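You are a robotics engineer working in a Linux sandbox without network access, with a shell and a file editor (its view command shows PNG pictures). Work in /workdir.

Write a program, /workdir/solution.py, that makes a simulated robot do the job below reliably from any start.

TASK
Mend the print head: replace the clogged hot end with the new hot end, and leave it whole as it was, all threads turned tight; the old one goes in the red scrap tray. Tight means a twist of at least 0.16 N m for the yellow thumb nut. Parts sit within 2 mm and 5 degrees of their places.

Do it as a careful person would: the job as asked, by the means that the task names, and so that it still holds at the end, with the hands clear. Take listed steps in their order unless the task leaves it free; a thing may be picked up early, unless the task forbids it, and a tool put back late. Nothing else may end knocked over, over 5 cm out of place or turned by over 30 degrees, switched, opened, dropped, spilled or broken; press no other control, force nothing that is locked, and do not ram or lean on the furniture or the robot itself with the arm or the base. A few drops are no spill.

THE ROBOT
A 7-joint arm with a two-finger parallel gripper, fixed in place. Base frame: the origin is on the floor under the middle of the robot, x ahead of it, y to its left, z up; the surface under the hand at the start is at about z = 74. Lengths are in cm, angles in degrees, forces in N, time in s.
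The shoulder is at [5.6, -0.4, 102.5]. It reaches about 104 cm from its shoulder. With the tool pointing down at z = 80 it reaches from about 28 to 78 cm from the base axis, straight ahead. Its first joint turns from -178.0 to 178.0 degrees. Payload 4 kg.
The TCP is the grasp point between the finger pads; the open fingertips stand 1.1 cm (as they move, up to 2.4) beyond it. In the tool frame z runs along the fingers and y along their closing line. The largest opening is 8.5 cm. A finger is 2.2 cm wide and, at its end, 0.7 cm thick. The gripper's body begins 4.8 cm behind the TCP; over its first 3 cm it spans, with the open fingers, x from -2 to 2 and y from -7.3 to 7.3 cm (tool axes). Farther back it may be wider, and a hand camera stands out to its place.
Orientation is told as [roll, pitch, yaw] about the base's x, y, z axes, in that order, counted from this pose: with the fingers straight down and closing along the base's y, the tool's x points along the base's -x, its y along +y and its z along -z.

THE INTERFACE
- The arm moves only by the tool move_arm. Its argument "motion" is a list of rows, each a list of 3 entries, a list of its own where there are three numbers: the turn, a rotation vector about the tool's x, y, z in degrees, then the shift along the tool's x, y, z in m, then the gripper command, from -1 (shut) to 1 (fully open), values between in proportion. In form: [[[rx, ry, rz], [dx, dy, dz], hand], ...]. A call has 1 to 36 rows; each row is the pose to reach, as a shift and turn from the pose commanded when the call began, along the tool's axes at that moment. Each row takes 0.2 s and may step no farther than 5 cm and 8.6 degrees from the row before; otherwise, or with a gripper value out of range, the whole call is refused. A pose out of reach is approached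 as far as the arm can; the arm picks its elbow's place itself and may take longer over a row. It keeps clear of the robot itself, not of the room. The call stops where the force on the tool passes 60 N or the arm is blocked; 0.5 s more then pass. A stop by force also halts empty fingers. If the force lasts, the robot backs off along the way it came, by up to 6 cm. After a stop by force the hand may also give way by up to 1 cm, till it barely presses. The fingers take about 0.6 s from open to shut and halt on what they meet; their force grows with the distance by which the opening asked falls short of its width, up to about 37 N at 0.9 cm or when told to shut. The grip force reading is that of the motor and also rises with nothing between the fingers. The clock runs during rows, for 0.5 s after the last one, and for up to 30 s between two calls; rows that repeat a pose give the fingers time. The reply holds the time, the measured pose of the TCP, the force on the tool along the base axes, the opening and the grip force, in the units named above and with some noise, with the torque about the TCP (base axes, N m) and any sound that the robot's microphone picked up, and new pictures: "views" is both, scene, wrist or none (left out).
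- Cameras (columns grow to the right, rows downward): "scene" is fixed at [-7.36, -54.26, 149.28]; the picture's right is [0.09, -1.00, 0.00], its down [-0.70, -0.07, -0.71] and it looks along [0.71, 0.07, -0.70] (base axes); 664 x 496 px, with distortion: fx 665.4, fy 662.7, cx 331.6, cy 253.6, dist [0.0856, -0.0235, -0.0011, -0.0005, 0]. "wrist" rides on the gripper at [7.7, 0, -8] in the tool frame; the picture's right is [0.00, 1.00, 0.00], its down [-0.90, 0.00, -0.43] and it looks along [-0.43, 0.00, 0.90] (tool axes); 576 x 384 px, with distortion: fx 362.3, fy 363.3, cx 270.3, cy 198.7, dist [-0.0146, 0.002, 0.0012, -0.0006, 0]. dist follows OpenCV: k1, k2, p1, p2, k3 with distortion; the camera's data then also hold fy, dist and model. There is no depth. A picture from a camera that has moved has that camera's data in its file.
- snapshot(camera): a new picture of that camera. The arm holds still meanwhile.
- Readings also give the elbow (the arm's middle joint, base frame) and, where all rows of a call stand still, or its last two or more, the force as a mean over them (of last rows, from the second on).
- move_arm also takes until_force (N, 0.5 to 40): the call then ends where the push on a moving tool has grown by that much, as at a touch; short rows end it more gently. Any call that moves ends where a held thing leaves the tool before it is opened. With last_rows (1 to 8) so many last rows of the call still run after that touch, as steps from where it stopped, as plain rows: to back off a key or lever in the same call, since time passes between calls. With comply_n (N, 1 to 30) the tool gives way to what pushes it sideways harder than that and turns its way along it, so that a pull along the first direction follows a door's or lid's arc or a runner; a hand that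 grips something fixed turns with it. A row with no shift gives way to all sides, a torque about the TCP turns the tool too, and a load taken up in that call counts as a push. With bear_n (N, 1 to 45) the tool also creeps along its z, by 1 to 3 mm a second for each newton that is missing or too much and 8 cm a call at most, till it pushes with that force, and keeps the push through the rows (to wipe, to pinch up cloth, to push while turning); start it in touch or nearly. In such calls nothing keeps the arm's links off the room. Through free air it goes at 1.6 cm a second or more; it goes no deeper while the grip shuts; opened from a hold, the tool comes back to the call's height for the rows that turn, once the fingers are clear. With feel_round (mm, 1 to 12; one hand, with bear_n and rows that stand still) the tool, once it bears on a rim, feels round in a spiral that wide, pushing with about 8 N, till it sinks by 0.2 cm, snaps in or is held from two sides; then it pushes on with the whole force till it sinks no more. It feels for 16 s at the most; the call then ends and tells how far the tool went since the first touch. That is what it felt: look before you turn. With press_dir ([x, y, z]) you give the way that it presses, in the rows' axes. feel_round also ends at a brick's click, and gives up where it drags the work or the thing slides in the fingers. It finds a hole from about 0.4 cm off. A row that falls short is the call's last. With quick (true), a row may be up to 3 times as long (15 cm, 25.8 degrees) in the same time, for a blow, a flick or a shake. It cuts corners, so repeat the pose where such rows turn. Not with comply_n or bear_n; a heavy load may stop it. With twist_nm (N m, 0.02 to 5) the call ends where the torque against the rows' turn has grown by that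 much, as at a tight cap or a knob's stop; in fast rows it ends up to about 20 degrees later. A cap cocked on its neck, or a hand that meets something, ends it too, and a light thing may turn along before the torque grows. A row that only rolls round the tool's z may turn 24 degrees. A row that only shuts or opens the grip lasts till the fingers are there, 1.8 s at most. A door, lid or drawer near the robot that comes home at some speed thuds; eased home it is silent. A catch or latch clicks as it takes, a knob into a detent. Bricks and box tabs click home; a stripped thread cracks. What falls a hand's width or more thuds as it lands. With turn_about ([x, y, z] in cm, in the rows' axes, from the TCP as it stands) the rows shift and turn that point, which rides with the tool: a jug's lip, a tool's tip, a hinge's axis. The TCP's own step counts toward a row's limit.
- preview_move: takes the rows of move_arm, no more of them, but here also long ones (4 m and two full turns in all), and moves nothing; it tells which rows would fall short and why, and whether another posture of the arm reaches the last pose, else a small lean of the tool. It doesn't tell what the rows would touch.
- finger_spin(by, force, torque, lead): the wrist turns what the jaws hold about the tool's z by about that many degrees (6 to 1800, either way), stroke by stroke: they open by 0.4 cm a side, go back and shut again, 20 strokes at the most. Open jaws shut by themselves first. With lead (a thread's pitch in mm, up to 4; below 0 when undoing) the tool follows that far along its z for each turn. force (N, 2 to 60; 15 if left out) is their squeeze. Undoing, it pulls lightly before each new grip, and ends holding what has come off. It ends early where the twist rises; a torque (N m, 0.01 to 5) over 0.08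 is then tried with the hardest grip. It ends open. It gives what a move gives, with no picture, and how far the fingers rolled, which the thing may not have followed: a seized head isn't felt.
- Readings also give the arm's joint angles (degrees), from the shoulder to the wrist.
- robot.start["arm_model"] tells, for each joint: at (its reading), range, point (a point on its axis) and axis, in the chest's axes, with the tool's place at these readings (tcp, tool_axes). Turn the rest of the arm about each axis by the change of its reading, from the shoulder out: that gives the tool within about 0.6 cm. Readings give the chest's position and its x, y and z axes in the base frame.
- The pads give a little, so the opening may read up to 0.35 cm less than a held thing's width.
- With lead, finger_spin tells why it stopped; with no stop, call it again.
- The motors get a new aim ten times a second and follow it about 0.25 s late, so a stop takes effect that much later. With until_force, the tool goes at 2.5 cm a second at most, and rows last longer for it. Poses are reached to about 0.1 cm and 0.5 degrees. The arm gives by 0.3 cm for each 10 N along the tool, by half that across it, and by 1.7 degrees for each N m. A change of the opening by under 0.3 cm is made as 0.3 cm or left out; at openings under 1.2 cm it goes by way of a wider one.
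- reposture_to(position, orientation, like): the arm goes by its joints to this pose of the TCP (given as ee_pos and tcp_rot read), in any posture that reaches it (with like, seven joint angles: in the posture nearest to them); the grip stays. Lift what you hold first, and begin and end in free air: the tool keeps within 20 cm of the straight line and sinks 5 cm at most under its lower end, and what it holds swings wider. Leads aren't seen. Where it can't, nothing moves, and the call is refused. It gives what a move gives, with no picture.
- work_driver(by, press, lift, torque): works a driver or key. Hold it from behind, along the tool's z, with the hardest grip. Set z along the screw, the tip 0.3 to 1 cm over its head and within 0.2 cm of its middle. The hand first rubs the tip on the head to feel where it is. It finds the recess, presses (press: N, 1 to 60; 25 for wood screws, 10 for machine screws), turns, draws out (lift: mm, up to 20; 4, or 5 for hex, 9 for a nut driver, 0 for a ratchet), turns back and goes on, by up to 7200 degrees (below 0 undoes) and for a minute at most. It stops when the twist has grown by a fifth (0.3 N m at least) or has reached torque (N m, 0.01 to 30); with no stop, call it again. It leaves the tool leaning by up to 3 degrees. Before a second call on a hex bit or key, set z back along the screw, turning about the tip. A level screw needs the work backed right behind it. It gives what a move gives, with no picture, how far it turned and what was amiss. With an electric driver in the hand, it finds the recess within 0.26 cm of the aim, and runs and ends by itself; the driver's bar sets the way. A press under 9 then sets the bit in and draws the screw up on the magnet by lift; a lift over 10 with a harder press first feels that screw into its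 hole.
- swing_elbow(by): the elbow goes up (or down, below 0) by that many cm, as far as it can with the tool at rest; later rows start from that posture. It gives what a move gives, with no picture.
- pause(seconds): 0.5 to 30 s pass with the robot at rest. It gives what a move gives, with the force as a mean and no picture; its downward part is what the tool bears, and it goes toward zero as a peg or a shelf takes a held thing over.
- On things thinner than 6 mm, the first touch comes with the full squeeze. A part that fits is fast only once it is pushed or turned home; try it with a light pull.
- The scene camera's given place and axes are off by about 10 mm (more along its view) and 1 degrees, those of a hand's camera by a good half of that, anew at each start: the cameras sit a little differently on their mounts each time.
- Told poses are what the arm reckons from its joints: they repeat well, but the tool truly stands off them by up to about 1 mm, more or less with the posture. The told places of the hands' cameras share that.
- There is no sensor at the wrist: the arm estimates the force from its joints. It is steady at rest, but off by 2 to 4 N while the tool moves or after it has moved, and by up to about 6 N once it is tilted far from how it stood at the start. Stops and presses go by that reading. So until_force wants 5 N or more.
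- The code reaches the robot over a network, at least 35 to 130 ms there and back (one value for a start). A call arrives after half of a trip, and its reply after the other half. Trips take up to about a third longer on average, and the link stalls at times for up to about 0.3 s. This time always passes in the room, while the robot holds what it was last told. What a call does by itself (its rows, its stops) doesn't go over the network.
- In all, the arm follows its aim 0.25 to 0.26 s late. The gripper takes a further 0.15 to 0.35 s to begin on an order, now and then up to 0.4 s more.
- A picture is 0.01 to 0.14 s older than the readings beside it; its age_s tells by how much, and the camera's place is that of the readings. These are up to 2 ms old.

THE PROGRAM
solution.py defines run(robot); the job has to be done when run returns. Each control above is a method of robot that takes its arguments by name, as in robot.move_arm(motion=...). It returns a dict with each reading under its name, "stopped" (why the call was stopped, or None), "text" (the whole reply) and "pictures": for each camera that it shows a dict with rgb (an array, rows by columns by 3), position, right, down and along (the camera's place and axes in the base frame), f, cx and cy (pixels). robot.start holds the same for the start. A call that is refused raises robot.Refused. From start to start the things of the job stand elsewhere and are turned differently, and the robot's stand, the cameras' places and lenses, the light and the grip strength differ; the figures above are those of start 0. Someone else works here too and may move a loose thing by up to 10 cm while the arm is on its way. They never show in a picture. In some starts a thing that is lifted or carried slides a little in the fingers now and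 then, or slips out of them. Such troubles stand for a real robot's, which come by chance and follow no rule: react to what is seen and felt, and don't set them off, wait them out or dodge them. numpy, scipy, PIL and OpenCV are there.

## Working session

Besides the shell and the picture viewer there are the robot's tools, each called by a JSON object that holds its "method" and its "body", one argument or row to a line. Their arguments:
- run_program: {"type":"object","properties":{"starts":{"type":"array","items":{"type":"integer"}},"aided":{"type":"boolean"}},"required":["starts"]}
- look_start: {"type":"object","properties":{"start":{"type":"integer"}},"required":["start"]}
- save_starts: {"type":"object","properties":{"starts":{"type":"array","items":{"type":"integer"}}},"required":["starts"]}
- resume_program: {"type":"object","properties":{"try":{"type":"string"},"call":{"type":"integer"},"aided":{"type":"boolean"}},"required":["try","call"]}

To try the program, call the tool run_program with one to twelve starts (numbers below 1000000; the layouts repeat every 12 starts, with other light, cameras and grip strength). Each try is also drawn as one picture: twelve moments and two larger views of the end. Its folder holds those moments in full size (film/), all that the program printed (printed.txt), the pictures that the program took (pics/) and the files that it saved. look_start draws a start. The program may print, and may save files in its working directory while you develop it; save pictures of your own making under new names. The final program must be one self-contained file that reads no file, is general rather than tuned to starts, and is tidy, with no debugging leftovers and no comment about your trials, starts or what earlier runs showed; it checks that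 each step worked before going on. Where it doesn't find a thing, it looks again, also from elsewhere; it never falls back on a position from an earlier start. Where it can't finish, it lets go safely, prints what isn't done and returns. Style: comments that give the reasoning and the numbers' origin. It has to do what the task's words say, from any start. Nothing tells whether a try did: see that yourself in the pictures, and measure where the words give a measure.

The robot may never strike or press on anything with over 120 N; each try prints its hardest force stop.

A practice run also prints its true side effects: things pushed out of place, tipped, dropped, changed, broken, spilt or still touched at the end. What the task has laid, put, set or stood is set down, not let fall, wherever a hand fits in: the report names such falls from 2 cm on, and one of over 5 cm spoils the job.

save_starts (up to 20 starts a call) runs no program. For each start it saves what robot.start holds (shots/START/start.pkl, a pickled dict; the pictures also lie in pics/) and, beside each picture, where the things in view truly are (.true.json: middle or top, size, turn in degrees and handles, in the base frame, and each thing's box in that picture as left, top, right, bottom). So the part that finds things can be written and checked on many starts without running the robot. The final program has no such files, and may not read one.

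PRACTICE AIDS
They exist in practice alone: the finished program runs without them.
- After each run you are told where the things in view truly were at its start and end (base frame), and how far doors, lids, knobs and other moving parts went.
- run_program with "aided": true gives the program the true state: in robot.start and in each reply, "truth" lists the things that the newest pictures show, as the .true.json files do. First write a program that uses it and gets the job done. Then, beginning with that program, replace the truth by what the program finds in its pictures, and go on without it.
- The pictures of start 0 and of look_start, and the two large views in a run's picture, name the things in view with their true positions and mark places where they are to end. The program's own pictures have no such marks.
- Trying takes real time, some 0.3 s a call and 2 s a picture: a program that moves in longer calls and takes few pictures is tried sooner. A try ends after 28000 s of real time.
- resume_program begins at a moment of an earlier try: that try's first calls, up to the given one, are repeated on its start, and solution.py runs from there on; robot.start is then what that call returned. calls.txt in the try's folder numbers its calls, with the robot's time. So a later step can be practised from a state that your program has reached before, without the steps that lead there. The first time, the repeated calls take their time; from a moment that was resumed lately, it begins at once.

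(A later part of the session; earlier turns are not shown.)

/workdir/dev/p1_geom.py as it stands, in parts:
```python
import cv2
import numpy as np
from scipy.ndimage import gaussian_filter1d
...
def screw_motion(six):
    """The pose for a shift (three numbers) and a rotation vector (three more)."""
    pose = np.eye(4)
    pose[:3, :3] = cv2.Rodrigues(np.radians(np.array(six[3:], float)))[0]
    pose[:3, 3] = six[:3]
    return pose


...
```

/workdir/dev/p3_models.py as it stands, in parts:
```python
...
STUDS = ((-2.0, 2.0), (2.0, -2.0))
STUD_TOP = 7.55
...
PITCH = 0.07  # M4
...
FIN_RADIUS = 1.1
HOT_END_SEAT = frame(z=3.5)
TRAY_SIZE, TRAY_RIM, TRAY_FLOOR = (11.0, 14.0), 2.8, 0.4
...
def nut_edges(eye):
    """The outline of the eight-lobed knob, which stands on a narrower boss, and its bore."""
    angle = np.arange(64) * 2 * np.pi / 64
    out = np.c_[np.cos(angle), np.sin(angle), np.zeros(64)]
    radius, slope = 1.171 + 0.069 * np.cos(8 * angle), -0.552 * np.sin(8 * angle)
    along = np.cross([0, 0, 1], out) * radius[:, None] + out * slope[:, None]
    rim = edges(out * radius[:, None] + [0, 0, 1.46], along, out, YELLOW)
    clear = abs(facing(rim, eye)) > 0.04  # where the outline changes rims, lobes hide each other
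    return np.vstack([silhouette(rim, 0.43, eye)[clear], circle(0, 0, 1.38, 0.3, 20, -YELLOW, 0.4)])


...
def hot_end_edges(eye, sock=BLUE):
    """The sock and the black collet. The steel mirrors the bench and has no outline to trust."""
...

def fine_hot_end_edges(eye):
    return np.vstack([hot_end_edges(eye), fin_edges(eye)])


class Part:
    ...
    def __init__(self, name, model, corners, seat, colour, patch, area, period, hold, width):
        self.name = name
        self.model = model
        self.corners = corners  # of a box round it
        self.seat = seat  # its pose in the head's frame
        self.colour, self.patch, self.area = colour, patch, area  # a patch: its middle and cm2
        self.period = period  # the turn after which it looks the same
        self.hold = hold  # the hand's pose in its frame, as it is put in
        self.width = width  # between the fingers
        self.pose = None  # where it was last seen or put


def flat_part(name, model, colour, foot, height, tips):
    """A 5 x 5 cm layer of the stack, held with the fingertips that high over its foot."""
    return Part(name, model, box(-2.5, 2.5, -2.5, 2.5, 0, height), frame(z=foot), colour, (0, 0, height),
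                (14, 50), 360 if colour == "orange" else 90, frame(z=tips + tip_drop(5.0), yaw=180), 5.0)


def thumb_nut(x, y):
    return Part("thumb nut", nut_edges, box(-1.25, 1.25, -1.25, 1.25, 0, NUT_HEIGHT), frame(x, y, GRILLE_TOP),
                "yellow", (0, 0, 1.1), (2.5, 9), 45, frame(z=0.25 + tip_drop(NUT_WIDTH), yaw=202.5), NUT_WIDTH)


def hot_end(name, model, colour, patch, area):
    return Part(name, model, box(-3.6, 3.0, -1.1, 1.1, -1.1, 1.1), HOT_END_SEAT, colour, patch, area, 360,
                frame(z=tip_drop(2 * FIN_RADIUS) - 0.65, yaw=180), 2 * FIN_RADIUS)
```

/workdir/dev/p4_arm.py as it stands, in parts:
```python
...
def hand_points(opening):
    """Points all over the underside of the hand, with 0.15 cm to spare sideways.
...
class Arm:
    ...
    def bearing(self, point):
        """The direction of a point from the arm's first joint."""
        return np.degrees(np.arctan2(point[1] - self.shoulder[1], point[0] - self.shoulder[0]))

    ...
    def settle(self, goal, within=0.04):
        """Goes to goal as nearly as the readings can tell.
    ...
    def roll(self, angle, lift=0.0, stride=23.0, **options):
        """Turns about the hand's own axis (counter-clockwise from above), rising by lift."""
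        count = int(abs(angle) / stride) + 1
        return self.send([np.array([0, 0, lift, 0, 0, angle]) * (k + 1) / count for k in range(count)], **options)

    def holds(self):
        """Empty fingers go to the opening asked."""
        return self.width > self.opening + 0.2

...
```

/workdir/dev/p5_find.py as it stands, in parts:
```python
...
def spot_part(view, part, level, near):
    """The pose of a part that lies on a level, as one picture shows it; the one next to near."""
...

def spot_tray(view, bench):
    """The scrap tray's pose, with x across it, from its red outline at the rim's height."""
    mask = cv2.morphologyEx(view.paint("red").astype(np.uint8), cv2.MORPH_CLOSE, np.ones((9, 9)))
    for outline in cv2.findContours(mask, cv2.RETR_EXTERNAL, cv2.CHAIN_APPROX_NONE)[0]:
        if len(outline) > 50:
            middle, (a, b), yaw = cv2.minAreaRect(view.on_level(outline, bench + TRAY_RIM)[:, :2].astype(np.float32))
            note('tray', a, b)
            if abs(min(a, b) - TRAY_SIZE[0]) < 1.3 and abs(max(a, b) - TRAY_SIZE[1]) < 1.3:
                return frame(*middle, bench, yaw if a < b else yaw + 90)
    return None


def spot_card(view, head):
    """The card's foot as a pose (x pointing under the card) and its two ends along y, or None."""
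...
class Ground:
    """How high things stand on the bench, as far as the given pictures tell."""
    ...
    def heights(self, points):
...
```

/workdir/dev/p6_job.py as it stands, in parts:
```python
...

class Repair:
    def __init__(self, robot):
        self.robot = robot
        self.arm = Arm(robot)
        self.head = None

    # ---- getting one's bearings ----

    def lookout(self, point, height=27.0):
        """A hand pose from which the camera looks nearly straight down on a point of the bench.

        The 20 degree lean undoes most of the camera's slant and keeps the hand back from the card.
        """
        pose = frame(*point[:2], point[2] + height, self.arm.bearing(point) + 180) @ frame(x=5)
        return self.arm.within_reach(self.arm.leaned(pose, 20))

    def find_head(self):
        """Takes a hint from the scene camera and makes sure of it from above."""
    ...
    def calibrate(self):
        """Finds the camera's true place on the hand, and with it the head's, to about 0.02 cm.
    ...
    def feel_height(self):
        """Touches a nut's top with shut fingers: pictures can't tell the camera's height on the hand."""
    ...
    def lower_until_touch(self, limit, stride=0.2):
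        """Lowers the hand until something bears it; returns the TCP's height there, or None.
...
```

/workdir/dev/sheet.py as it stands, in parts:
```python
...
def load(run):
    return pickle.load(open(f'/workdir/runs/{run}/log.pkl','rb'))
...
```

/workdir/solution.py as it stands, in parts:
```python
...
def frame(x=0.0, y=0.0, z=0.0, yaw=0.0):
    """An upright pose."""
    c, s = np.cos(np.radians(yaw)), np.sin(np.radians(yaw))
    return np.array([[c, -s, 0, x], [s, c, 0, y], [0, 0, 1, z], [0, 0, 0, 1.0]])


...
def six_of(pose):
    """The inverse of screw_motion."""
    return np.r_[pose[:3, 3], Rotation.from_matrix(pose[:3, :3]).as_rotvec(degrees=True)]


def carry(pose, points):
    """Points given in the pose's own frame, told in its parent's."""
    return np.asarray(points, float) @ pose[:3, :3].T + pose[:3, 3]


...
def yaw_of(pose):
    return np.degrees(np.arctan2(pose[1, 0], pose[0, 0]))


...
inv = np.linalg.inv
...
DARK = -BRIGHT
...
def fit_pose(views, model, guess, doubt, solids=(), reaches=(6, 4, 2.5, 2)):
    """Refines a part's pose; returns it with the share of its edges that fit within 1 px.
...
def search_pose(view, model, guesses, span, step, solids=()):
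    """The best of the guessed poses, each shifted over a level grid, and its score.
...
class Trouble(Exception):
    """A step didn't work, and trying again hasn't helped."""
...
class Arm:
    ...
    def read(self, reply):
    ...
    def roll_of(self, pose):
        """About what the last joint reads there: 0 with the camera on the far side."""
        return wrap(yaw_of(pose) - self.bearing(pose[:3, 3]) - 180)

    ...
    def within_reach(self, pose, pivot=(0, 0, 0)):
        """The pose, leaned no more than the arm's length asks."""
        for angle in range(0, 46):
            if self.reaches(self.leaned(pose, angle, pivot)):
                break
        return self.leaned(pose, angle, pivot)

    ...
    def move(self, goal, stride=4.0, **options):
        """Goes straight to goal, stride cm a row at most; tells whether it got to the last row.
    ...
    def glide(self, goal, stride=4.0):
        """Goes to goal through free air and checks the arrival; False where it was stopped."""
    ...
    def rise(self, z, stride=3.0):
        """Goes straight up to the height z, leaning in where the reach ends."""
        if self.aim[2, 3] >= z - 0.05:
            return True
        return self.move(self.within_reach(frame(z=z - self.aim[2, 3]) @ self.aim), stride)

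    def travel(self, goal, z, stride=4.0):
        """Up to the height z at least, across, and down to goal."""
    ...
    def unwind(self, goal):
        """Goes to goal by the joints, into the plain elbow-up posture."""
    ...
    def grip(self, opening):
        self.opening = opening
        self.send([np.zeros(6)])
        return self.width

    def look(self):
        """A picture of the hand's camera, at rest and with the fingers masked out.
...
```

```bash
cd /workdir && python3 - <<'E'
s=open('/workdir/dev/p3_models.py').read()
s=s.replace("1.171 + 0.069 * np.cos(8 * angle), -0.552 * np.sin(8 * angle)","1.171 - 0.069 * np.cos(8 * angle), 0.552 * np.sin(8 * angle)")
s=s.replace("yaw=202.5","yaw=180")
open('/workdir/dev/p3_models.py','w').write(s)
s=open('/workdir/dev/p6_job.py').read()
s=s.replace('''class Repair:
    def __init__(self, robot):
        self.robot = robot
        self.arm = Arm(robot)
        self.head = None
''','''TRAVEL = 13.5  # the TCP's height over the bench at which anything held clears the nuts by 1 cm
STROKE = 270.0  # a turn of the wrist that keeps its joint 40 degrees off both limits


class Repair:
    def __init__(self, robot):
        self.robot = robot
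        self.arm = Arm(robot)
        self.head = None
        self.cards = []
        self.held = None  # the pose of the part in the fingers, in the hand's frame
        self.nuts = [thumb_nut(x, y) for x, y in STUDS]
        self.layers = [flat_part("fan grille", grille_edges, "teal", 6.1, 0.8, 0.17),
                       flat_part("cooling fan", fan_edges, "black", 5.1, 1.0, 0.2),
                       flat_part("fan shroud", shroud_edges, "orange", 2.0, 3.1, 1.2)]
        self.old = hot_end("clogged hot end", old_hot_end_edges, "white", (0.6, 0, 0), (1.5, 12))
        self.new = hot_end("new hot end", hot_end_edges, "blue", (-2.4, 0, 0), (0.8, 4))

    @property
    def bench(self):
        return self.head[2, 3]
''')
s+='''
    # ---- moving and handling ----

    def check_grip(self):
        if self.held is not None and not self.arm.holds():
            self.held = None
            raise Slipped

    def go(self, goal):
        """Travels to goal over the top of everything but the card."""
        for _ in range(3):
            arrived = self.arm.travel(goal, self.bench + TRAVEL, 4.0 if self.held is None else 2.5)
            self.check_grip()
            if arrived:
                return
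        raise Trouble("the arm is stopped on its way")

    def survey(self, point, height=27.0):
        self.go(self.lookout(np.r_[point[:2], self.bench], height))
        view = self.arm.look()
        card = spot_card(view, self.head)
        if card is not None:
            self.cards = self.cards[-5:] + [card]
        return view

    def free_spot(self, part):
        """A pose for the part on bare bench in front of the head, with room for the fingers."""
        room = np.array([(x, y, 0) for x in np.arange(-4.2, 4.3, 0.4) for y in np.arange(-5.4, 5.5, 0.4)])
        places = sorted(((x, y) for x in range(-12, -30, -1) for y in range(-24, 25, 2)),
                        key=lambda place: np.hypot(place[0] + 10, place[1]))
        views = []
        for side in (0, 14, -14):
            views.append(self.survey(carry(self.head, [-20, side, 0])))
            ground = Ground(self.head, views, self.cards)
            for x, y in places:
                spot = self.head @ frame(x, y, -part.corners[:, 2].min())
                if np.count_nonzero(ground.heights(carry(spot, room))) < 3:  # a scratch may darken a sample
                    return spot
        raise Trouble(f"there is no room to lay the {part.name} down")

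    def close_on(self, part, pose, hard=False):
        """Squeezes with about 22 N (0.45 cm under the width), or as hard as the fingers can."""
        self.arm.grip(0 if hard else part.width - 0.45)
        self.held = inv(self.arm.pose) @ pose
        self.check_grip()

    def let_go(self, part):
        self.arm.grip(part.width + 1.3)
        self.held = None

    def measure_hold(self, part):
        """Sees how the part sits in the fingers. The pads fix its y, roll and yaw; the rest can slide."""
        view = self.arm.look()
        self.check_grip()
        pose, share = fit_pose([view], part.model, view.hand @ self.held, [0.2, 0.1, 0.1, 1, 3, 1.5])
        note('hold', part.name, share, six_of(inv(view.hand @ self.held) @ pose), six_of(part.hold @ inv(view.hand) @ pose))
        self.held = inv(view.hand) @ pose

    def set_down(self, part, spot):
        """Lowers the part until the bench (or the tray) bears it, and lets go."""
        arm = self.arm
        hand = arm.within_reach(spot @ inv(self.held), self.held[:3, 3])
        self.go(frame(z=2.0) @ hand)
        level = self.lower_until_touch(frame(z=-1.0) @ hand)
        self.check_grip()
        note('set down', part.name, None if level is None else level - hand[2, 3])
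        self.let_go(part)
        part.pose = spot
        arm.move(arm.aim @ frame(z=4), 2.0)

    # ---- taking the head apart ----

    def nut_grasp(self, nut, roll):
        """The hand's pose on a nut on its stud, over two lobes a side, with the wrist near roll."""
        pose = nut.pose @ nut.hold
        return pose @ frame(yaw=45 * round((roll - self.arm.roll_of(pose)) / 45))

    def comes_along(self):
        """Pulls with about 6 N and tells whether the held part follows."""
        arm = self.arm
        start, before = arm.aim.copy(), arm.pose[2, 3]
        arm.move(frame(z=0.28) @ start)
        note('pull', arm.pose[2, 3] - before, arm.force)
        if arm.pose[2, 3] - before > 0.17:
            return True
        arm.move(start)
        return False

    def unscrew(self, nut):
        arm = self.arm
        spot = self.free_spot(nut)
        seat = self.head @ nut.seat
        self.go(frame(z=4) @ seat @ nut.hold)
        view = arm.look()
        guess, score = search_pose(view, nut_edges, [seat @ frame(yaw=yaw) for yaw in range(0, 45, 3)], 0.1, 0.05)
        seen, share = fit_pose([view], nut_edges, guess, [0.1, 0.1, 0.1, 0, 0, 5], reaches=(3, 2))
        note('nut', score, share, six_of(inv(seat) @ seen))
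        nut.pose = seat @ frame(yaw=yaw_of(inv(seat) @ seen))
        self.let_go(nut)
        grasp = self.nut_grasp(nut, -STROKE / 2)
        arm.glide(frame(z=3) @ grasp)
        arm.settle(grasp)
        for stroke in range(14):
            self.close_on(nut, arm.pose @ inv(nut.hold))
            arm.roll(STROKE, PITCH * STROKE / 360)
            note('stroke', stroke, arm.width, six_of(inv(grasp @ frame(yaw=STROKE)) @ arm.pose), arm.reply['joint angles'], arm.reply['stopped'])
            if stroke >= 4 and self.comes_along():
                break
            self.let_go(nut)
            arm.roll(-STROKE)
            grasp = frame(z=PITCH * STROKE / 360) @ grasp
            arm.glide(grasp)
        else:
            raise Trouble("a thumb nut doesn't come off")
        self.held = inv(nut.hold)
        arm.rise(self.bench + TRAVEL, 1.5)
        arm.unwind(frame(z=self.bench + TRAVEL - grasp[2, 3]) @ grasp @ frame(yaw=STROKE / 2))
        self.measure_hold(nut)
        self.set_down(nut, spot)

    def lift_off(self, part):
        arm = self.arm
        spot = self.free_spot(part)
        seat = self.head @ part.seat
        self.let_go(part)
        self.go(frame(z=3.5) @ seat @ part.hold)
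        view = arm.look()
        part.pose, share = fit_pose([view], part.model, seat, [0.1, 0.1, 0.1, 0, 0, 1])
        note('on head', part.name, share, six_of(inv(seat) @ part.pose))
        arm.settle(seat @ part.hold)
        self.close_on(part, seat)
        arm.move(frame(z=self.bench + STUD_TOP + 1 - seat[2, 3]) @ arm.aim, 0.8)
        self.measure_hold(part)
        self.set_down(part, spot)

    def scrap_old(self):
        arm, part = self.arm, self.old
        tray = spot_tray(self.survey(carry(self.head, [2, 24, 0])), self.bench)
        tray = tray @ frame(yaw=180 * round(yaw_of(inv(tray) @ self.head) / 180))
        seat = self.head @ part.seat
        arm.grip(3.3)
        self.go(frame(z=5) @ seat @ part.hold)
        view = arm.look()
        seen, share = fit_pose([view], part.model, seat, [0.1, 0.1, 0.1, 0, 1, 1])
        note('on head', part.name, share, six_of(inv(seat) @ seen))
        arm.settle(seat @ part.hold)
        self.close_on(part, seat, hard=True)
        for _ in range(6):
            arm.move(frame(z=0.3) @ arm.aim)
            note('pull', arm.pose[2, 3] - arm.aim[2, 3], arm.force, arm.reply['stopped'])
        arm.rise(self.bench + TRAVEL, 1.5)
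        self.measure_hold(part)
        self.set_down(part, tray @ frame(-0.5, 0, TRAY_FLOOR + FIN_RADIUS))
'''
open('/workdir/dev/p6_job.py','w').write(s)
s=open('/workdir/dev/p3_models.py').read()
s=s.replace('''def fine_hot_end_edges(eye):''','''def old_hot_end_edges(eye):
    return hot_end_edges(eye, DARK)


def fine_hot_end_edges(eye):''')
open('/workdir/dev/p3_models.py','w').write(s)
E
cat > dev/hooks.py <<'E'


# ---- dev hooks ----
import pickle, time, base64, copy, sys, traceback
LOG = []; CHECK = {}; SPY = []
np.set_printoptions(suppress=True, linewidth=250, precision=3)
def note(*a):
    print(f'[{SPY[0].n if SPY else 0}]', *[np.round(x, 3) if isinstance(x, (float, np.floating, np.ndarray)) else x for x in a])
class Spy:
    def __init__(s, robot, n=0): s._r = robot; s.start = robot.start; s.Refused = robot.Refused; s.n = n; LOG.append(('start', {}, robot.start)); SPY.append(s)
    def __getattr__(s, name):
        f = getattr(s._r, name)
        def call(**kw):
            r = f(**kw); s.n += 1
            fr = sys._getframe(1); st = []
            while fr and fr.f_code.co_name != 'run': st.append(fr.f_code.co_name); fr = fr.f_back
            LOG.append((f'{s.n} ' + '/'.join(st[::-1]) + ':' + name, kw, r))
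            t = r.get('text') or ''
            if r.get('stopped') and 'until_force' not in kw: note('STOP', st[::-1][-3:], r['stopped'][:150])
            for l in t.split('\n'):
                if l.startswith(('sound', 'heard')): note('SOUND', l)
            return r
        return call
def dump(job, name='log.pkl'):
    pickle.dump(dict(log=LOG, mount=job.arm.mount, head=job.head), open(name, 'wb'))
def parts_of(job): return job.nuts + job.layers + [job.old, job.new]
def checkpoint(job, tag):
    a = job.arm
    CHECK[tag] = dict(n=SPY[0].n, head=job.head, cards=job.cards, held=job.held, poses=[p.pose for p in parts_of(job)],
                      arm={k: v for k, v in a.__dict__.items() if k not in ('robot', 'reply')})
    CHECK[tag] = copy.deepcopy(CHECK[tag])
    pickle.dump(CHECK, open('check.pkl', 'wb')); note('CHECKPOINT', tag, 't', a.reply['t'])
def restore(robot):
    c = pickle.loads(base64.b64decode(STATE))
    robot = Spy(robot, c['n'])
    init = Arm.__init__; Arm.__init__ = lambda s, r: None
    job = Repair(robot); Arm.__init__ = init
    job.arm.__dict__.update(c['arm']); job.arm.robot = robot; job.arm.read(robot.start)
    job.head, job.cards, job.held = c['head'], c['cards'], c['held']
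    for p, q in zip(parts_of(job), c['poses']): p.pose = q
    return job
def truth(job, name):
    job.arm.look()
    return [(t['centre'], t['yaw'], t['tilt']) for t in job.arm.reply.get('truth') or [] if name in t['name'] and 'centre' in t]
E
cat > dev/build.sh <<'E'
#!/bin/bash
# build.sh                      clean build
# build.sh t_x.py [run tag]     dev build, optionally with a checkpoint embedded
cd /workdir
if [ -z "$1" ]; then cat dev/p[0-9]_*.py | grep -v '^\s*note(' > solution.py
else
  cat dev/p[0-9]_*.py dev/hooks.py > solution.py
  if [ -n "$2" ]; then python3 -c "
import pickle,base64,sys
c=pickle.load(open('runs/$2/check.pkl','rb'))['$3']; print('resume call',c['n'],file=sys.stderr)
print('STATE =',repr(base64.b64encode(pickle.dumps(c)).decode()))" >> solution.py; fi
  cat dev/$1 >> solution.py
fi
python3 -c "import ast;ast.parse(open('/workdir/solution.py').read())" && python3 -m pyflakes solution.py 2>/dev/null | head
E
cat > dev/t_dis.py <<'E'
def run(robot):
    robot = Spy(robot); job = Repair(robot); arm = job.arm
    try:
        job.find_head(); job.calibrate(); job.feel_height(); arm.grip(8.5); checkpoint(job, 'cal')
        for k, nut in enumerate(job.nuts): job.unscrew(nut); checkpoint(job, f'nut{k}')
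        for k, part in enumerate(job.layers): job.lift_off(part); checkpoint(job, f'layer{k}')
        job.scrap_old(); checkpoint(job, 'old')
        arm.rise(job.bench + 20)
    except Exception as e: traceback.print_exc(file=sys.stdout)
    finally: dump(job)
E
dev/build.sh t_dis.py
```

```text
(no output)
```

{"method": "run_program", "body": {
  "starts": [14,15,20,22],
  "aided": true
}}

```text
start 14: the program ran to its end; ended at 471 s after 256 calls; force stops 0; side effects: none; picture: runs/011_start14/film.png
truly, at the start (base frame, cm): new hot end middle [47.0, -65.6, 75.1], turned -61.0 degrees; orange fan shroud middle [38.2, -59.4, 77.5], turned -135.0 degrees; black cooling fan middle [38.2, -59.4, 79.6], turned -135.0 degrees; teal fan grille middle [38.2, -59.4, 80.5], turned -135.0 degrees; yellow thumb nut middle [38.2, -56.6, 81.6], turned -135.0 degrees; yellow thumb nut middle [38.2, -62.2, 81.6], turned -135.0 degrees; clogged hot end middle [38.0, -59.2, 77.5], turned -135.0 degrees; red scrap tray top [61.5, -41.7, 74.4], turned -132.0 degrees
truly, at the end (base frame, cm): new hot end middle [47.0, -65.6, 75.1], turned -61.0 degrees; orange fan shroud middle [30.4, -40.3, 75.5], turned -135.0 degrees; black cooling fan middle [22.7, -55.2, 74.5], turned -135.0 degrees; teal fan grille middle [35.3, -45.3, 74.4], turned -135.0 degrees; yellow thumb nut middle [29.8, -50.9, 74.7], turned 23.0 degrees; yellow thumb nut middle [25.5, -46.8, 74.7], turned 22.0 degrees; clogged hot end middle [61.7, -40.4, 75.5], turned -132.0 degrees; red scrap tray top [61.5, -41.7, 74.4], turned -132.0 degrees; red scrap tray middle [61.5, -41.7, 75.4], turned -132.0 degrees; leaflet middle [63.8, -69.3, 87.3], turned -138.0 degrees
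-0.1   -0.     0.178] [-68.9, 70.2, -30.8, 28.6, 28.9, 85.0, 121.8] None
[112] stroke 2 2.24 [-0.031 -0.006  0.115  0.2   -0.099  0.378] [-71.6, 72.0, -46.0, 29.4, 43.2, 86.6, 118.3] None
[117] stroke 3 2.24 [-0.071  0.01   0.063  0.     0.     0.178] [-70.1, 70.9, -37.9, 28.8, 35.6, 85.8, 120.1] None
[122] stroke 4 2.24 [-0.009 -0.007  0.08  -0.    -0.2   -0.122] [-71.6, 72.3, -47.4, 29.0, 44.8, 87.2, 117.5] None
[123] pull 0.0 [ 0.6  0.1 -3.7]
[129] stroke 5 2.24 [-0.017  0.011  0.008  0.    -0.2    0.178] [-71.5, 72.4, -47.7, 28.7, 45.0, 87.5, 117.9] None
[130] pull 0.0 [ 0.8  0.3 -5.8]
[136] stroke 6 2.24 [-0.021  0.021  0.065 -0.    -0.2   -0.122] [-69.8, 70.4, -35.9, 29.0, 33.8, 85.5, 120.2] None
[137] pull 0.0 [-0.7 -0.4 -3.7]
[143] stroke 7 2.24 [ 0.002  0.019  0.063 -0.    -0.1   -0.022] [-69.8, 70.4, -35.8, 28.9, 33.7, 85.5, 120.4] None
[144] pull 0.0 [ 0.4 -1.7 -4. ]
[150] stroke 8 2.24 [-0.014 -0.02   0.02   0.    -0.1    0.078] [-71.1, 71.9, -44.8, 28.5, 42.3, 87.2, 118.5] None
[151] pull 0.32 [-0.1 -0.2 -0.6]
[154] hold thumb nut 0.921 [-0.057 -0.005  0.02  -0.026  0.721  0.032] [-0.057 -0.005  0.02  -0.026  0.721  0.032]
[159] set down thumb nut -0.0
[161] CHECKPOINT nut1 t 348.1
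[169] on head fan grille 0.994 [-0.005  0.008  0.011  0.     0.    -0.03 ]
[175] hold fan grille 1.0 [ 0.008 -0.032  0.021 -0.014 -0.017 -0.048] [ 0.007  0.001  0.066  0.086 -0.217  0.016]
[181] set down fan grille 0.031
[183] CHECKPOINT layer0 t 376.2
[190] on head cooling fan 0.971 [ 0.002 -0.056  0.017  0.     0.     0.117]
[196] hold cooling fan 0.965 [-0.015 -0.032  0.001 -0.042  0.029  0.239] [-0.02   0.002  0.066  0.058 -0.071 -0.196]
[202] set down cooling fan 0.041
[204] CHECKPOINT layer1 t 403.4
[211] on head fan shroud 0.855 [-0.001 -0.031  0.021  0.     0.     0.198]
[221] hold fan shroud 0.872 [ 0.008  0.025  0.045 -0.14   0.92   0.114] [-0.021 -0.013  0.02  -0.34   1.02   0.177]
[227] set down fan shroud 0.035
[229] CHECKPOINT layer2 t 434.7
[232] tray 13.873 10.889
[236] on head clogged hot end 0.84 [ 0.     0.01  -0.012  0.    -0.182  0.015]
[241] pull 0.056 [0.2 0.6 0.1] None
[242] pull 0.036 [ 1.1 -0.1 -0.8] None
[243] pull 0.046 [ 0.7 -0.3 -1.1] None
[244] pull 0.026 [ 0.8 -0.5 -1.6] None
[245] pull 0.006 [ 0.6 -1.1 -0.7] None
[246] pull 0.016 [ 0.8 -1.4  0.2] None
[248] hold clogged hot end 0.8 [ 0.031 -0.008  0.016 -0.     0.179 -0.304] [-0.003  0.021  0.01   0.2    0.28  -0.339]
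[253] set down clogged hot end 0.016
[255] CHECKPOINT old t 469.4

start 15: the program ran to its end; ended at 498 s after 266 calls; force stops 0; side effects: none; picture: runs/011_start15/film.png
truly, at the start (base frame, cm): new hot end middle [26.2, -74.7, 75.4], turned -144.0 degrees; orange fan shroud middle [38.2, -59.4, 77.5], turned -135.0 degrees; black cooling fan middle [38.2, -59.4, 79.6], turned -135.0 degrees; teal fan grille middle [38.2, -59.4, 80.5], turned -135.0 degrees; yellow thumb nut middle [38.2, -56.6, 81.6], turned -135.0 degrees; yellow thumb nut middle [38.2, -62.2, 81.6], turned -135.0 degrees; clogged hot end middle [38.0, -59.2, 77.5], turned -135.0 degrees; red scrap tray top [61.5, -41.7, 74.4], turned -132.0 degrees; red scrap tray middle [61.5, -41.7, 75.4], turned -132.0 degrees
truly, at the end (base frame, cm): new hot end middle [26.2, -74.7, 75.4], turned -144.0 degrees; orange fan shroud middle [30.4, -40.3, 75.5], turned -135.0 degrees; black cooling fan middle [22.6, -55.2, 74.5], turned -135.0 degrees; teal fan grille middle [35.4, -45.2, 74.4], turned -135.0 degrees; yellow thumb nut middle [29.8, -51.0, 74.7], turned 22.0 degrees; yellow thumb nut middle [25.5, -46.7, 74.7], turned 22.0 degrees; clogged hot end middle [60.4, -41.7, 75.5], turned -131.0 degrees; red scrap tray top [61.6, -41.7, 74.4], turned -132.0 degrees; red scrap tray middle [61.6, -41.7, 75.4], turned -132.0 degrees; leaflet middle [59.4, -77.7, 87.3], turned -135.0 degrees
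 0.2   -0.    -0.203] [-71.5, 72.1, -45.6, 29.1, 42.9, 86.7, 118.3] None
[116] stroke 2 2.23 [-0.009  0.013  0.045 -0.    -0.1   -0.103] [-71.3, 72.2, -45.7, 28.8, 43.1, 87.0, 118.4] None
[121] stroke 3 2.23 [-0.031  0.014  0.063  0.     0.    -0.003] [-71.2, 71.9, -44.9, 28.8, 42.2, 86.9, 118.7] None
[126] stroke 4 2.23 [-0.005  0.004  0.06   0.1   -0.1   -0.003] [-71.1, 71.6, -43.7, 29.1, 41.1, 86.5, 118.9] None
[127] pull 0.0 [ 0.4  1.1 -4.5]
[133] stroke 5 2.23 [-0.014 -0.     0.078 -0.     0.1    0.097] [-71.1, 72.1, -45.0, 28.2, 42.3, 87.4, 119.1] None
[134] pull 0.0 [-0.7  1.1 -2.5]
[140] stroke 6 2.23 [ 0.018  0.002  0.075 -0.3   -0.1   -0.004] [-70.6, 72.0, -43.5, 27.7, 41.1, 87.6, 119.4] None
[141] pull 0.0 [ 0.2 -0.4 -3.1]
[147] stroke 7 2.23 [-0.027  0.005  0.043 -0.    -0.2   -0.203] [-70.9, 71.4, -42.9, 28.9, 40.4, 86.6, 118.8] None
[148] pull 0.0 [-0.9  0.1 -4.3]
[154] stroke 8 2.23 [ 0.011 -0.033  0.06  -0.    -0.1   -0.103] [-69.0, 69.8, -31.1, 28.7, 29.2, 85.2, 121.8] None
[155] pull 0.37 [-0.1 -0.3  0.5]
[158] hold thumb nut 0.968 [-0.05  -0.002  0.024 -0.025  0.684 -0.047] [-0.05  -0.002  0.024 -0.025  0.684 -0.047]
[163] set down thumb nut 0.014
[165] CHECKPOINT nut1 t 358.2
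[172] on head fan grille 0.997 [ 0.02  -0.001  0.004  0.     0.     0.03 ]
[176] hold fan grille 1.0 [-0.046  0.01   0.06  -0.025  0.085  0.056] [ 0.042 -0.     0.126  0.075 -0.215  0.055]
[182] set down fan grille 0.021
[184] CHECKPOINT layer0 t 385.1
[191] on head cooling fan 0.985 [0.006 0.001 0.016 0.    0.    0.028]
[203] hold cooling fan 0.955 [-0.029 -0.015  0.012 -0.055 -0.037 -0.077] [ 0.006 -0.001  0.026 -0.054 -0.037  0.223]
[209] set down cooling fan 0.002
[211] CHECKPOINT layer1 t 419.9
[218] on head fan shroud 0.847 [-0.002 -0.049  0.048  0.     0.    -0.054]
[230] hold fan shroud 0.97 [ 0.008  0.035  0.025 -0.186  0.752  0.157] [-0.007 -0.014 -0.01  -0.184  0.752 -0.243]
[236] set down fan shroud 0.005
[238] CHECKPOINT layer2 t 458.3
[242] tray 13.904 10.922
[246] on head clogged hot end 0.86 [ 0.003 -0.002  0.002 -0.    -0.012 -0.008]
[251] pull 0.029 [-0.7  0.  -0.2] None
[252] pull 0.029 [-0.7  0.1  0.1] None
[253] pull 0.009 [-1.1  0.6  0.1] None
[254] pull -0.001 [-1.4  0.4  0.4] None
[255] pull -0.021 [-1.4  0.1  0.2] None
[256] pull -0.011 [-1.2  0.3  0.1] None
[258] hold clogged hot end 0.8 [-0.023  0.037  0.029  0.001 -0.123 -0.259] [-0.019  0.02   0.023 -0.1   -0.023 -0.359]
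[263] set down clogged hot end 0.019
[265] CHECKPOINT old t 495.7

start 20: the program ran to its end; ended at 488 s after 270 calls; force stops 0; side effects: none; picture: runs/011_start20/film.png
truly, at the start (base frame, cm): new hot end middle [70.0, -6.7, 75.3], turned 154.0 degrees; orange fan shroud middle [69.0, -15.0, 77.5], turned -90.0 degrees; black cooling fan middle [69.0, -15.0, 79.6], turned -90.0 degrees; teal fan grille middle [69.0, -15.0, 80.5], turned -90.0 degrees; yellow thumb nut middle [67.0, -13.0, 81.6], turned -90.0 degrees; yellow thumb nut middle [71.0, -17.0, 81.6], turned -90.0 degrees; clogged hot end middle [68.7, -15.0, 77.5], turned -90.0 degrees; red scrap tray top [73.0, 14.0, 74.4], turned -87.0 degrees; red scrap tray middle [73.0, 14.0, 75.4], turned -87.0 degrees
truly, at the end (base frame, cm): new hot end middle [70.0, -6.7, 75.3], turned 154.0 degrees; orange fan shroud middle [50.0, -23.0, 75.5], turned -90.0 degrees; black cooling fan middle [57.0, -7.0, 74.5], turned -90.0 degrees; teal fan grille middle [57.0, -23.0, 74.4], turned -90.0 degrees; yellow thumb nut middle [57.2, -15.0, 74.7], turned 67.0 degrees; yellow thumb nut middle [51.1, -15.0, 74.7], turned 68.0 degrees; clogged hot end middle [72.3, 14.6, 75.5], turned -87.0 degrees; red scrap tray top [73.1, 14.0, 74.4], turned -87.0 degrees; red scrap tray middle [73.1, 14.0, 75.4], turned -87.0 degrees; leaflet middle [96.5, -7.0, 87.3], turned -97.0 degrees
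-0.2    0.276] [-27.9, 67.7, -47.1, 42.9, 43.5, 81.5, 109.3] None
[119] stroke 2 2.24 [-0.024  0.02   0.035  0.    -0.1    0.176] [-29.1, 69.0, -52.8, 43.0, 48.7, 82.9, 107.4] None
[124] stroke 3 2.24 [ 0.005  0.04   0.013 -0.1    0.    -0.024] [-29.2, 69.6, -54.3, 42.6, 50.1, 83.7, 107.1] None
[129] stroke 4 2.24 [ 0.039  0.016  0.04   0.1   -0.1    0.076] [-29.1, 68.8, -52.4, 43.0, 48.2, 82.7, 107.6] None
[130] pull 0.0 [ 1.3 -0.5 -5.2]
[136] stroke 5 2.24 [ 0.022  0.001  0.018  0.    -0.2    0.076] [-27.9, 67.5, -46.9, 43.0, 43.2, 81.3, 109.1] None
[137] pull 0.01 [ 2.6  0.4 -5.5]
[143] stroke 6 2.24 [-0.004 -0.01   0.035 -0.1    0.1    0.076] [-27.5, 67.2, -45.3, 42.6, 41.5, 81.3, 109.9] None
[144] pull 0.0 [ 1.5  0.1 -6.3]
[150] stroke 7 2.24 [ 0.009 -0.004  0.033 -0.1   -0.1   -0.124] [-27.8, 67.5, -46.9, 42.6, 43.1, 81.7, 109.1] None
[151] pull 0.0 [ 1.7 -0.5 -4.6]
[157] stroke 8 2.24 [ 0.037 -0.015  0.1    0.     0.    -0.024] [-28.0, 67.5, -47.2, 42.7, 43.3, 81.8, 109.2] None
[158] pull 0.23 [ 0.1 -0.6 -0.7]
[161] hold thumb nut 0.952 [-0.081 -0.006  0.008  0.021  0.606  0.198] [-0.081 -0.006  0.008  0.021  0.606  0.198]
[166] set down thumb nut -0.012
[168] CHECKPOINT nut1 t 357.9
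[175] on head fan grille 0.994 [ 0.001 -0.015  0.013  0.     0.    -0.022]
[187] hold fan grille 1.0 [ 0.002  0.015  0.027 -0.07  -0.04  -0.026] [-0.016 -0.003  0.002 -0.07  -0.04  -0.075]
[193] set down fan grille 0.027
[195] CHECKPOINT layer0 t 390.7
[202] on head cooling fan 0.978 [ 0.003  0.017  0.013  0.     0.    -0.076]
[206] hold cooling fan 0.965 [-0.004 -0.016  0.026 -0.101 -0.013  0.049] [ 0.059 -0.004 -0.009 -0.101 -0.013 -0.1  ]
[212] set down cooling fan 0.016
[214] CHECKPOINT layer1 t 416.8
[221] on head fan shroud 0.863 [ 0.023 -0.038  0.034  0.     0.    -0.059]
[229] hold fan shroud 1.0 [-0.024 -0.022  0.012  0.115  0.241 -0.121] [-0.032  0.004 -0.003  0.015  0.241 -0.07 ]
[235] set down fan shroud -0.018
[237] CHECKPOINT layer2 t 447.4
[240] tray 10.91 13.914
[244] on head clogged hot end 0.82 [ 0.02  -0.026 -0.014 -0.    -0.104  0.039]
[255] pull -0.005 [ 0.2 -2.1  0.2] None
[256] pull 0.025 [ 0.1 -0.5 -0.8] None
[257] pull 0.065 [ 0.2  0.  -0.8] None
[258] pull 0.055 [ 0.9  0.5 -0.3] None
[259] pull 0.065 [ 0.1 -1.1 -1.6] None
[260] pull 0.015 [ 0.2 -0.2 -0.3] None
[262] hold clogged hot end 0.818 [ 0.013 -0.016  0.012  0.    -0.145 -0.301] [ 0.035  0.023  0.046 -0.1   -0.146 -0.45 ]
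[267] set down clogged hot end 0.032
[269] CHECKPOINT old t 486.3

start 22: the program ran to its end; ended at 486 s after 267 calls; force stops 0; side effects: none; picture: runs/011_start22/film.png
truly, at the start (base frame, cm): new hot end middle [66.0, 8.7, 75.1], turned 108.0 degrees; orange fan shroud middle [74.0, 0.0, 77.5], turned -90.0 degrees; black cooling fan middle [74.0, 0.0, 79.6], turned -90.0 degrees; teal fan grille middle [74.0, 0.0, 80.5], turned -90.0 degrees; yellow thumb nut middle [72.0, 2.0, 81.6], turned -90.0 degrees; yellow thumb nut middle [76.0, -2.0, 81.6], turned -90.0 degrees; clogged hot end middle [73.7, 0.0, 77.5], turned -90.0 degrees; red scrap tray top [78.0, 29.0, 74.4], turned -87.0 degrees; spare part rest middle [74.0, -23.0, 75.0], turned -90.0 degrees
truly, at the end (base frame, cm): new hot end middle [66.0, 8.7, 75.1], turned 108.0 degrees; orange fan shroud middle [55.0, -8.0, 75.5], turned -90.0 degrees; black cooling fan middle [59.0, 8.0, 74.5], turned -90.0 degrees; teal fan grille middle [62.0, -8.0, 74.4], turned -90.0 degrees; yellow thumb nut middle [62.1, 0.0, 74.7], turned 23.0 degrees; yellow thumb nut middle [56.0, 0.1, 74.7], turned 67.0 degrees; clogged hot end middle [77.6, 28.6, 75.5], turned -87.0 degrees; red scrap tray top [78.0, 29.0, 74.4], turned -87.0 degrees; red scrap tray middle [78.0, 29.0, 75.4], turned -87.0 degrees; leaflet middle [91.7, -4.4, 87.3], turned -87.0 degrees
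8  0.    -0.2    0.106] [-8.4, 70.2, -33.0, 29.1, 31.2, 84.9, 105.2] None
[112] stroke 2 2.24 [ 0.029 -0.016  0.055  0.001 -0.3    0.306] [-9.6, 71.4, -40.6, 28.7, 38.4, 86.2, 103.6] None
[117] stroke 3 2.24 [ 0.007 -0.018  0.093  0.    -0.2    0.006] [-7.9, 69.9, -30.4, 29.0, 28.7, 84.7, 105.8] None
[122] stroke 4 2.24 [ 0.001 -0.005  0.07   0.1   -0.2    0.006] [-8.1, 69.7, -30.8, 29.3, 29.0, 84.5, 105.6] None
[123] pull 0.0 [ 0.3 -1.5 -3.4]
[129] stroke 5 2.24 [-0.003 -0.014  0.028  0.1   -0.2    0.206] [-7.9, 69.7, -30.2, 29.1, 28.5, 84.6, 106.0] None
[130] pull 0.0 [ 0.3 -1.8 -5.1]
[136] stroke 6 2.24 [-0.029 -0.025  0.065 -0.001 -0.3   -0.194] [-9.5, 71.1, -40.0, 28.8, 37.9, 86.2, 103.3] None
[137] pull 0.0 [-1.2 -1.9 -6.3]
[143] stroke 7 2.24 [-0.01  -0.033  0.043  0.1   -0.2    0.006] [-10.6, 72.3, -47.7, 28.6, 45.0, 87.5, 102.0] None
[144] pull 0.0 [-0.7 -0.7 -7.1]
[150] stroke 8 2.24 [-0.014  0.012  0.09  -0.101 -0.3   -0.194] [-8.9, 70.9, -37.9, 28.1, 35.9, 86.4, 103.9] None
[151] pull 0.2 [ 0.5 -1.3  0. ]
[154] hold thumb nut 0.952 [-0.056 -0.011  0.035  0.001  0.63  -0.083] [-0.056 -0.011  0.035  0.001  0.63  -0.083]
[159] set down thumb nut -0.005
[161] CHECKPOINT nut1 t 349.9
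[168] on head fan grille 0.997 [-0.015 -0.001  0.008  0.     0.    -0.031]
[180] hold fan grille 1.0 [-0.01  -0.008  0.017 -0.006  0.057  0.026] [ 0.025 -0.008  0.022 -0.007 -0.043  0.138]
[186] set down fan grille -0.003
[188] CHECKPOINT layer0 t 381.9
[196] on head cooling fan 0.971 [-0.008 -0.009 -0.013  0.     0.    -0.01 ]
[203] hold cooling fan 0.965 [-0.016 -0.018  0.055 -0.011 -0.035  0.022] [-0.01  -0.01  -0.01  -0.311  0.065 -0.166]
[209] set down cooling fan -0.005
[211] CHECKPOINT layer1 t 411.3
[218] on head fan shroud 0.863 [-0.002 -0.025  0.023  0.     0.     0.005]
[226] hold fan shroud 1.0 [-0.01  -0.009  0.009  0.011  0.675 -0.017] [-0.024 -0.004  0.014  0.111  0.575 -0.004]
[232] set down fan shroud 0.009
[234] CHECKPOINT layer2 t 441.4
[237] tray 10.924 13.915
[241] on head clogged hot end 0.86 [ 0.007 -0.004  0.002  0.    -0.013 -0.033]
[252] pull -0.024 [ 1.3 -1.  -0.4] None
[253] pull 0.016 [-0.2 -1.3 -1.2] None
[254] pull 0.066 [-0.6 -1.1 -2. ] None
[255] pull 0.036 [ 0.5 -1.7 -1.4] None
[256] pull 0.056 [-1.3 -1.2 -2.6] None
[257] pull 0.116 [ 0.  -0.6 -1.2] None
[259] hold clogged hot end 0.8 [ 0.009 -0.03   0.02   0.     0.034 -0.28 ] [ 0.032  0.012  0.013  0.101 -0.066 -0.367]
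[264] set down clogged hot end 0.257
[266] CHECKPOINT old t 484.4
```

```bash
cd /workdir && python3 - <<'E'
s=open('/workdir/dev/hooks.py').read()
s=s.replace("""    print(f'[{SPY[0].n if SPY else 0}]', *[np.round(x, 3) if isinstance(x, (float, np.floating, np.ndarray)) else x for x in a])""",
"""    with open('notes.txt', 'a') as f: print(f'[{SPY[0].n if SPY else 0}]', *[np.round(x, 3) if isinstance(x, (float, np.floating, np.ndarray)) else x for x in a], file=f)""")
open('/workdir/dev/hooks.py','w').write(s)
s=open('/workdir/dev/p6_job.py').read()
s+='''
    # ---- picking parts up from the bench ----

    def locate(self, part):
        """Finds a loose part anew and returns the pictures that show it."""
        near = self.head @ frame(0, -16) if part.pose is None else part.pose
        ring = [(0, -16), (0, 14), (-20, 0), (-18, -26), (-18, 26), (0, -38)]
        for place in [near[:3, 3]] + [carry(self.head, [x, y, 0]) for x, y in ring]:
            wide = self.survey(place)
            pose = spot_part(wide, part, self.bench, near)
            if pose is None:
                continue
            aside = frame(*pose[:3, 3], self.arm.bearing(pose[:3, 3]))
            views = [self.survey(carry(aside, [0, y, 0]), 14.0) for y in (-4, 4)]
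            pose = spot_part(views[-1], part, self.bench, pose)
            if pose is not None:
                part.pose, share = tilted_pose(views, part, pose)
                note('located', part.name, share, six_of(inv(self.head) @ part.pose))
                if share > 0.55:
                    return [wide] + views
        raise Trouble(f"the {part.name} wasn't found")

    def grasps(self, part):
        """Hand poses on the part as it lies, the most wanted first, with the opening for each."""
        arm = self.arm
        shifts = (0, -0.6, 0.6, -1.2, 1.2) if part.rolls else (0,)
        turns = (0, 180) if part.rolls else (0, 90, -90, 180)
        for room, higher, shift in itertools.product((1.2, 0.7), (0, 0.3), shifts):
            for turn in turns:
                middle = part.pose @ frame(shift, yaw=turn)
                plumb = frame(*middle[:3, 3], yaw_of(middle)) @ frame(z=higher) @ part.hold
                hand = arm.within_reach(plumb, inv(part.hold)[:3, 3])
                across = np.cross(middle[:3, 0], hand[:3, 2])
                hand[:3, 1] = across / np.linalg.norm(across)
                hand[:3, 0] = np.cross(hand[:3, 1], hand[:3, 2])
                if abs(arm.roll_of(hand)) < 150:
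                    yield hand, part.width + room

    def pick(self, part):
        """Takes the part from where it lies; False where the fingers didn't get round it."""
        arm = self.arm
        views = self.locate(part)
        ground = Ground(self.head, views, self.cards, [carry(part.pose, part.corners)])
        ranked = [(min(ground.clearance(carry(hand, hand_points(opening))), 0.1), -n, hand, opening)
                  for n, (hand, opening) in enumerate(self.grasps(part))]
        clearance, n, hand, opening = max(ranked, key=lambda grasp: grasp[:2])
        note('grasp', part.name, clearance, n, opening, six_of(part.hold @ inv(hand) @ part.pose), arm.roll_of(hand))
        if clearance < -1.5:
            raise Trouble(f"the hand has no room to take the {part.name}")
        self.go(frame(z=self.bench + TRAVEL - hand[2, 3]) @ hand @ frame(z=1))
        arm.grip(opening)
        self.go(hand @ frame(z=4.5))
        seen, share = fit_pose([views[-1], arm.look()][1:], part.model, part.pose, [0.2, 0.2, 0, 0, 0, 2])
        note('last look', share, six_of(inv(part.pose) @ seen))
        if share < 0.5:  # it has been moved meanwhile
            return False
        hand, part.pose = seen @ inv(part.pose) @ hand, seen
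        arm.settle(hand @ frame(z=2.3))
        level = self.lower_until_touch(hand, 0.4)
        note('down', level, six_of(inv(hand) @ arm.pose))
        if level is not None and level - hand[2, 3] > 0.5:
            arm.move(arm.aim @ frame(z=4), 2.0)
            return False
        self.close_on(part, part.pose, hard=part.rolls)
        arm.move(arm.aim @ frame(z=3), 1.0)
        self.measure_hold(part)
        return True

    def sits_well(self, part):
        """Whether the part sits in the fingers so that it can be put in."""
        error = abs(six_of(part.hold @ self.held))
        return (error < [0.25, 0.2, 0.35, 3, 4, 5]).all()

    def fetch(self, part):
        """Gets the part into the fingers as it has to sit; if need be by way of a free spot."""
        for _ in range(6):
            part.spot = self.free_spot(part)
            if self.pick(part):
                if self.sits_well(part):
                    return
                self.set_down(part, part.spot)
        raise Trouble(f"the {part.name} can't be taken up properly")

    # ---- putting the head together ----

    def lower_in(self, part, mouth):
        """Lowers the held part to its seat, which it enters mouth cm higher up."""
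        arm = self.arm
        seat = self.head @ part.seat
        self.go(frame(z=mouth + 0.9) @ seat @ inv(self.held))
        self.measure_hold(part)
        hand = seat @ inv(self.held)
        arm.settle(frame(z=mouth + 0.4) @ hand)
        note('over', six_of(inv(frame(z=mouth + 0.4) @ hand) @ arm.pose), arm.force)
        level = self.lower_until_touch(frame(z=-0.6) @ hand)
        note('in', part.name, None if level is None else level - hand[2, 3], six_of(inv(hand) @ arm.pose), arm.force)
        return level - hand[2, 3]
'''
open('/workdir/dev/p6_job.py','w').write(s)
s=open('/workdir/dev/p5_find.py').read()
s=s.replace('''def spot_tray(''','''def tilted_pose(views, part, flat):
    """A part's pose from two pictures, where it may lean on something, and the share that fits."""
    roll = 0 if part.rolls else 4
    fits = [fit_pose(views, part.model, flat, [0.3, 0.3, 0.03, 0, 0, 4])]
    for angle in (-24, -12, 12, 24):
        guess = frame(z=1.3 * abs(np.sin(np.radians(angle)))) @ flat @ screw_motion([0, 0, 0, 0, angle, 0])
        pose, share = fit_pose(views, part.model, guess, [0.4, 0.4, 0.4, roll, 8, 6], reaches=(8, 5, 3, 2))
        fits.append((pose, share - 0.08))  # lying flat is the likelier
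    return max(fits, key=lambda fit: fit[1])


def spot_tray(''')
open('/workdir/dev/p5_find.py','w').write(s)
s=open('/workdir/dev/p3_models.py').read()
s=s.replace('''        self.pose = None  # where it was last seen or put
''','''        self.rolls = seat is HOT_END_SEAT  # it is round about its x
        self.pose = None  # where it was last seen or put
        self.spot = None  # a free place for it on the bench
''')
open('/workdir/dev/p3_models.py','w').write(s)
s=open('/workdir/dev/p1_geom.py').read()
s=s.replace('import cv2\n','import itertools\n\nimport cv2\n')
open('/workdir/dev/p1_geom.py','w').write(s)
E
cat > dev/t_asm.py <<'E'
def run(robot):
    job = restore(robot); arm = job.arm
    try:
        job.fetch(job.new); checkpoint(job, 'new_held')
        job.lower_in(job.new, 1.2); arm.look(); note(truth(job, 'new'))
        start = arm.aim.copy()
        for dz in (-0.3, -0.6, -0.9, -0.3, 0, 0.3, 0.6, 0):
            arm.move(frame(z=dz) @ start); note('press', dz, arm.pose[2, 3] - start[2, 3], arm.force, arm.reply['torque'])
        job.measure_hold(job.new)
        job.let_go(job.new); arm.move(arm.aim @ frame(z=5), 2.0); note(truth(job, 'new')); checkpoint(job, 'new')
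        for k, part in reversed(list(enumerate(job.layers))):
            job.fetch(part)
            job.lower_in(part, STUD_TOP - part.seat[2, 3]); arm.look()
            job.let_go(part); arm.move(arm.aim @ frame(z=4), 2.0); note(truth(job, part.name.split()[-1])); checkpoint(job, f'back{k}')
    except Exception as e: traceback.print_exc(file=sys.stdout)
    finally: dump(job)
E
dev/build.sh t_asm.py 011_start14 old
```

```text
resume call 255
```

{"method": "resume_program", "body": {
  "try": "runs/011_start14",
  "call": 255,
  "aided": true
}}

```text
start 14: the program ran to its end; ended at 549 s after 56 calls; force stops 0; side effects: none; picture: runs/012_start14/film.png
truly, at the start (base frame, cm): new hot end middle [47.0, -65.6, 75.1], turned -61.0 degrees; orange fan shroud middle [38.2, -59.4, 77.5], turned -135.0 degrees; black cooling fan middle [38.2, -59.4, 79.6], turned -135.0 degrees; teal fan grille middle [38.2, -59.4, 80.5], turned -135.0 degrees; yellow thumb nut middle [38.2, -56.6, 81.6], turned -135.0 degrees; yellow thumb nut middle [38.2, -62.2, 81.6], turned -135.0 degrees; clogged hot end middle [38.0, -59.2, 77.5], turned -135.0 degrees; red scrap tray top [61.5, -41.7, 74.4], turned -132.0 degrees
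truly, at the end (base frame, cm): new hot end middle [17.3, -50.7, 75.1], turned -134.0 degrees; orange fan shroud middle [30.4, -40.3, 75.5], turned -135.0 degrees; black cooling fan middle [22.7, -55.2, 74.5], turned -135.0 degrees; teal fan grille middle [35.3, -45.3, 74.4], turned -135.0 degrees; yellow thumb nut middle [29.8, -50.9, 74.7], turned 23.0 degrees; yellow thumb nut middle [25.5, -46.8, 74.7], turned 22.0 degrees; clogged hot end middle [61.7, -40.4, 75.5], turned -132.0 degrees; spare part rest middle [21.9, -75.7, 75.0], turned -135.0 degrees
Traceback (most recent call last):
  File "solution.py", line 1265, in run
    job.fetch(job.new); checkpoint(job, 'new_held')
    ~~~~~~~~~^^^^^^^^^
  File "solution.py", line 1197, in fetch
    if self.pick(part):
       ~~~~~~~~~^^^^^^
  File "solution.py", line 1183, in pick
    self.close_on(part, part.pose, hard=part.rolls)
    ~~~~~~~~~~~~~^^^^^^^^^^^^^^^^^^^^^^^^^^^^^^^^^^
  File "solution.py", line 1011, in close_on
    self.check_grip()
    ~~~~~~~~~~~~~~~^^
  File "solution.py", line 973, in check_grip
    raise Slipped
<run_path>.Slipped
```

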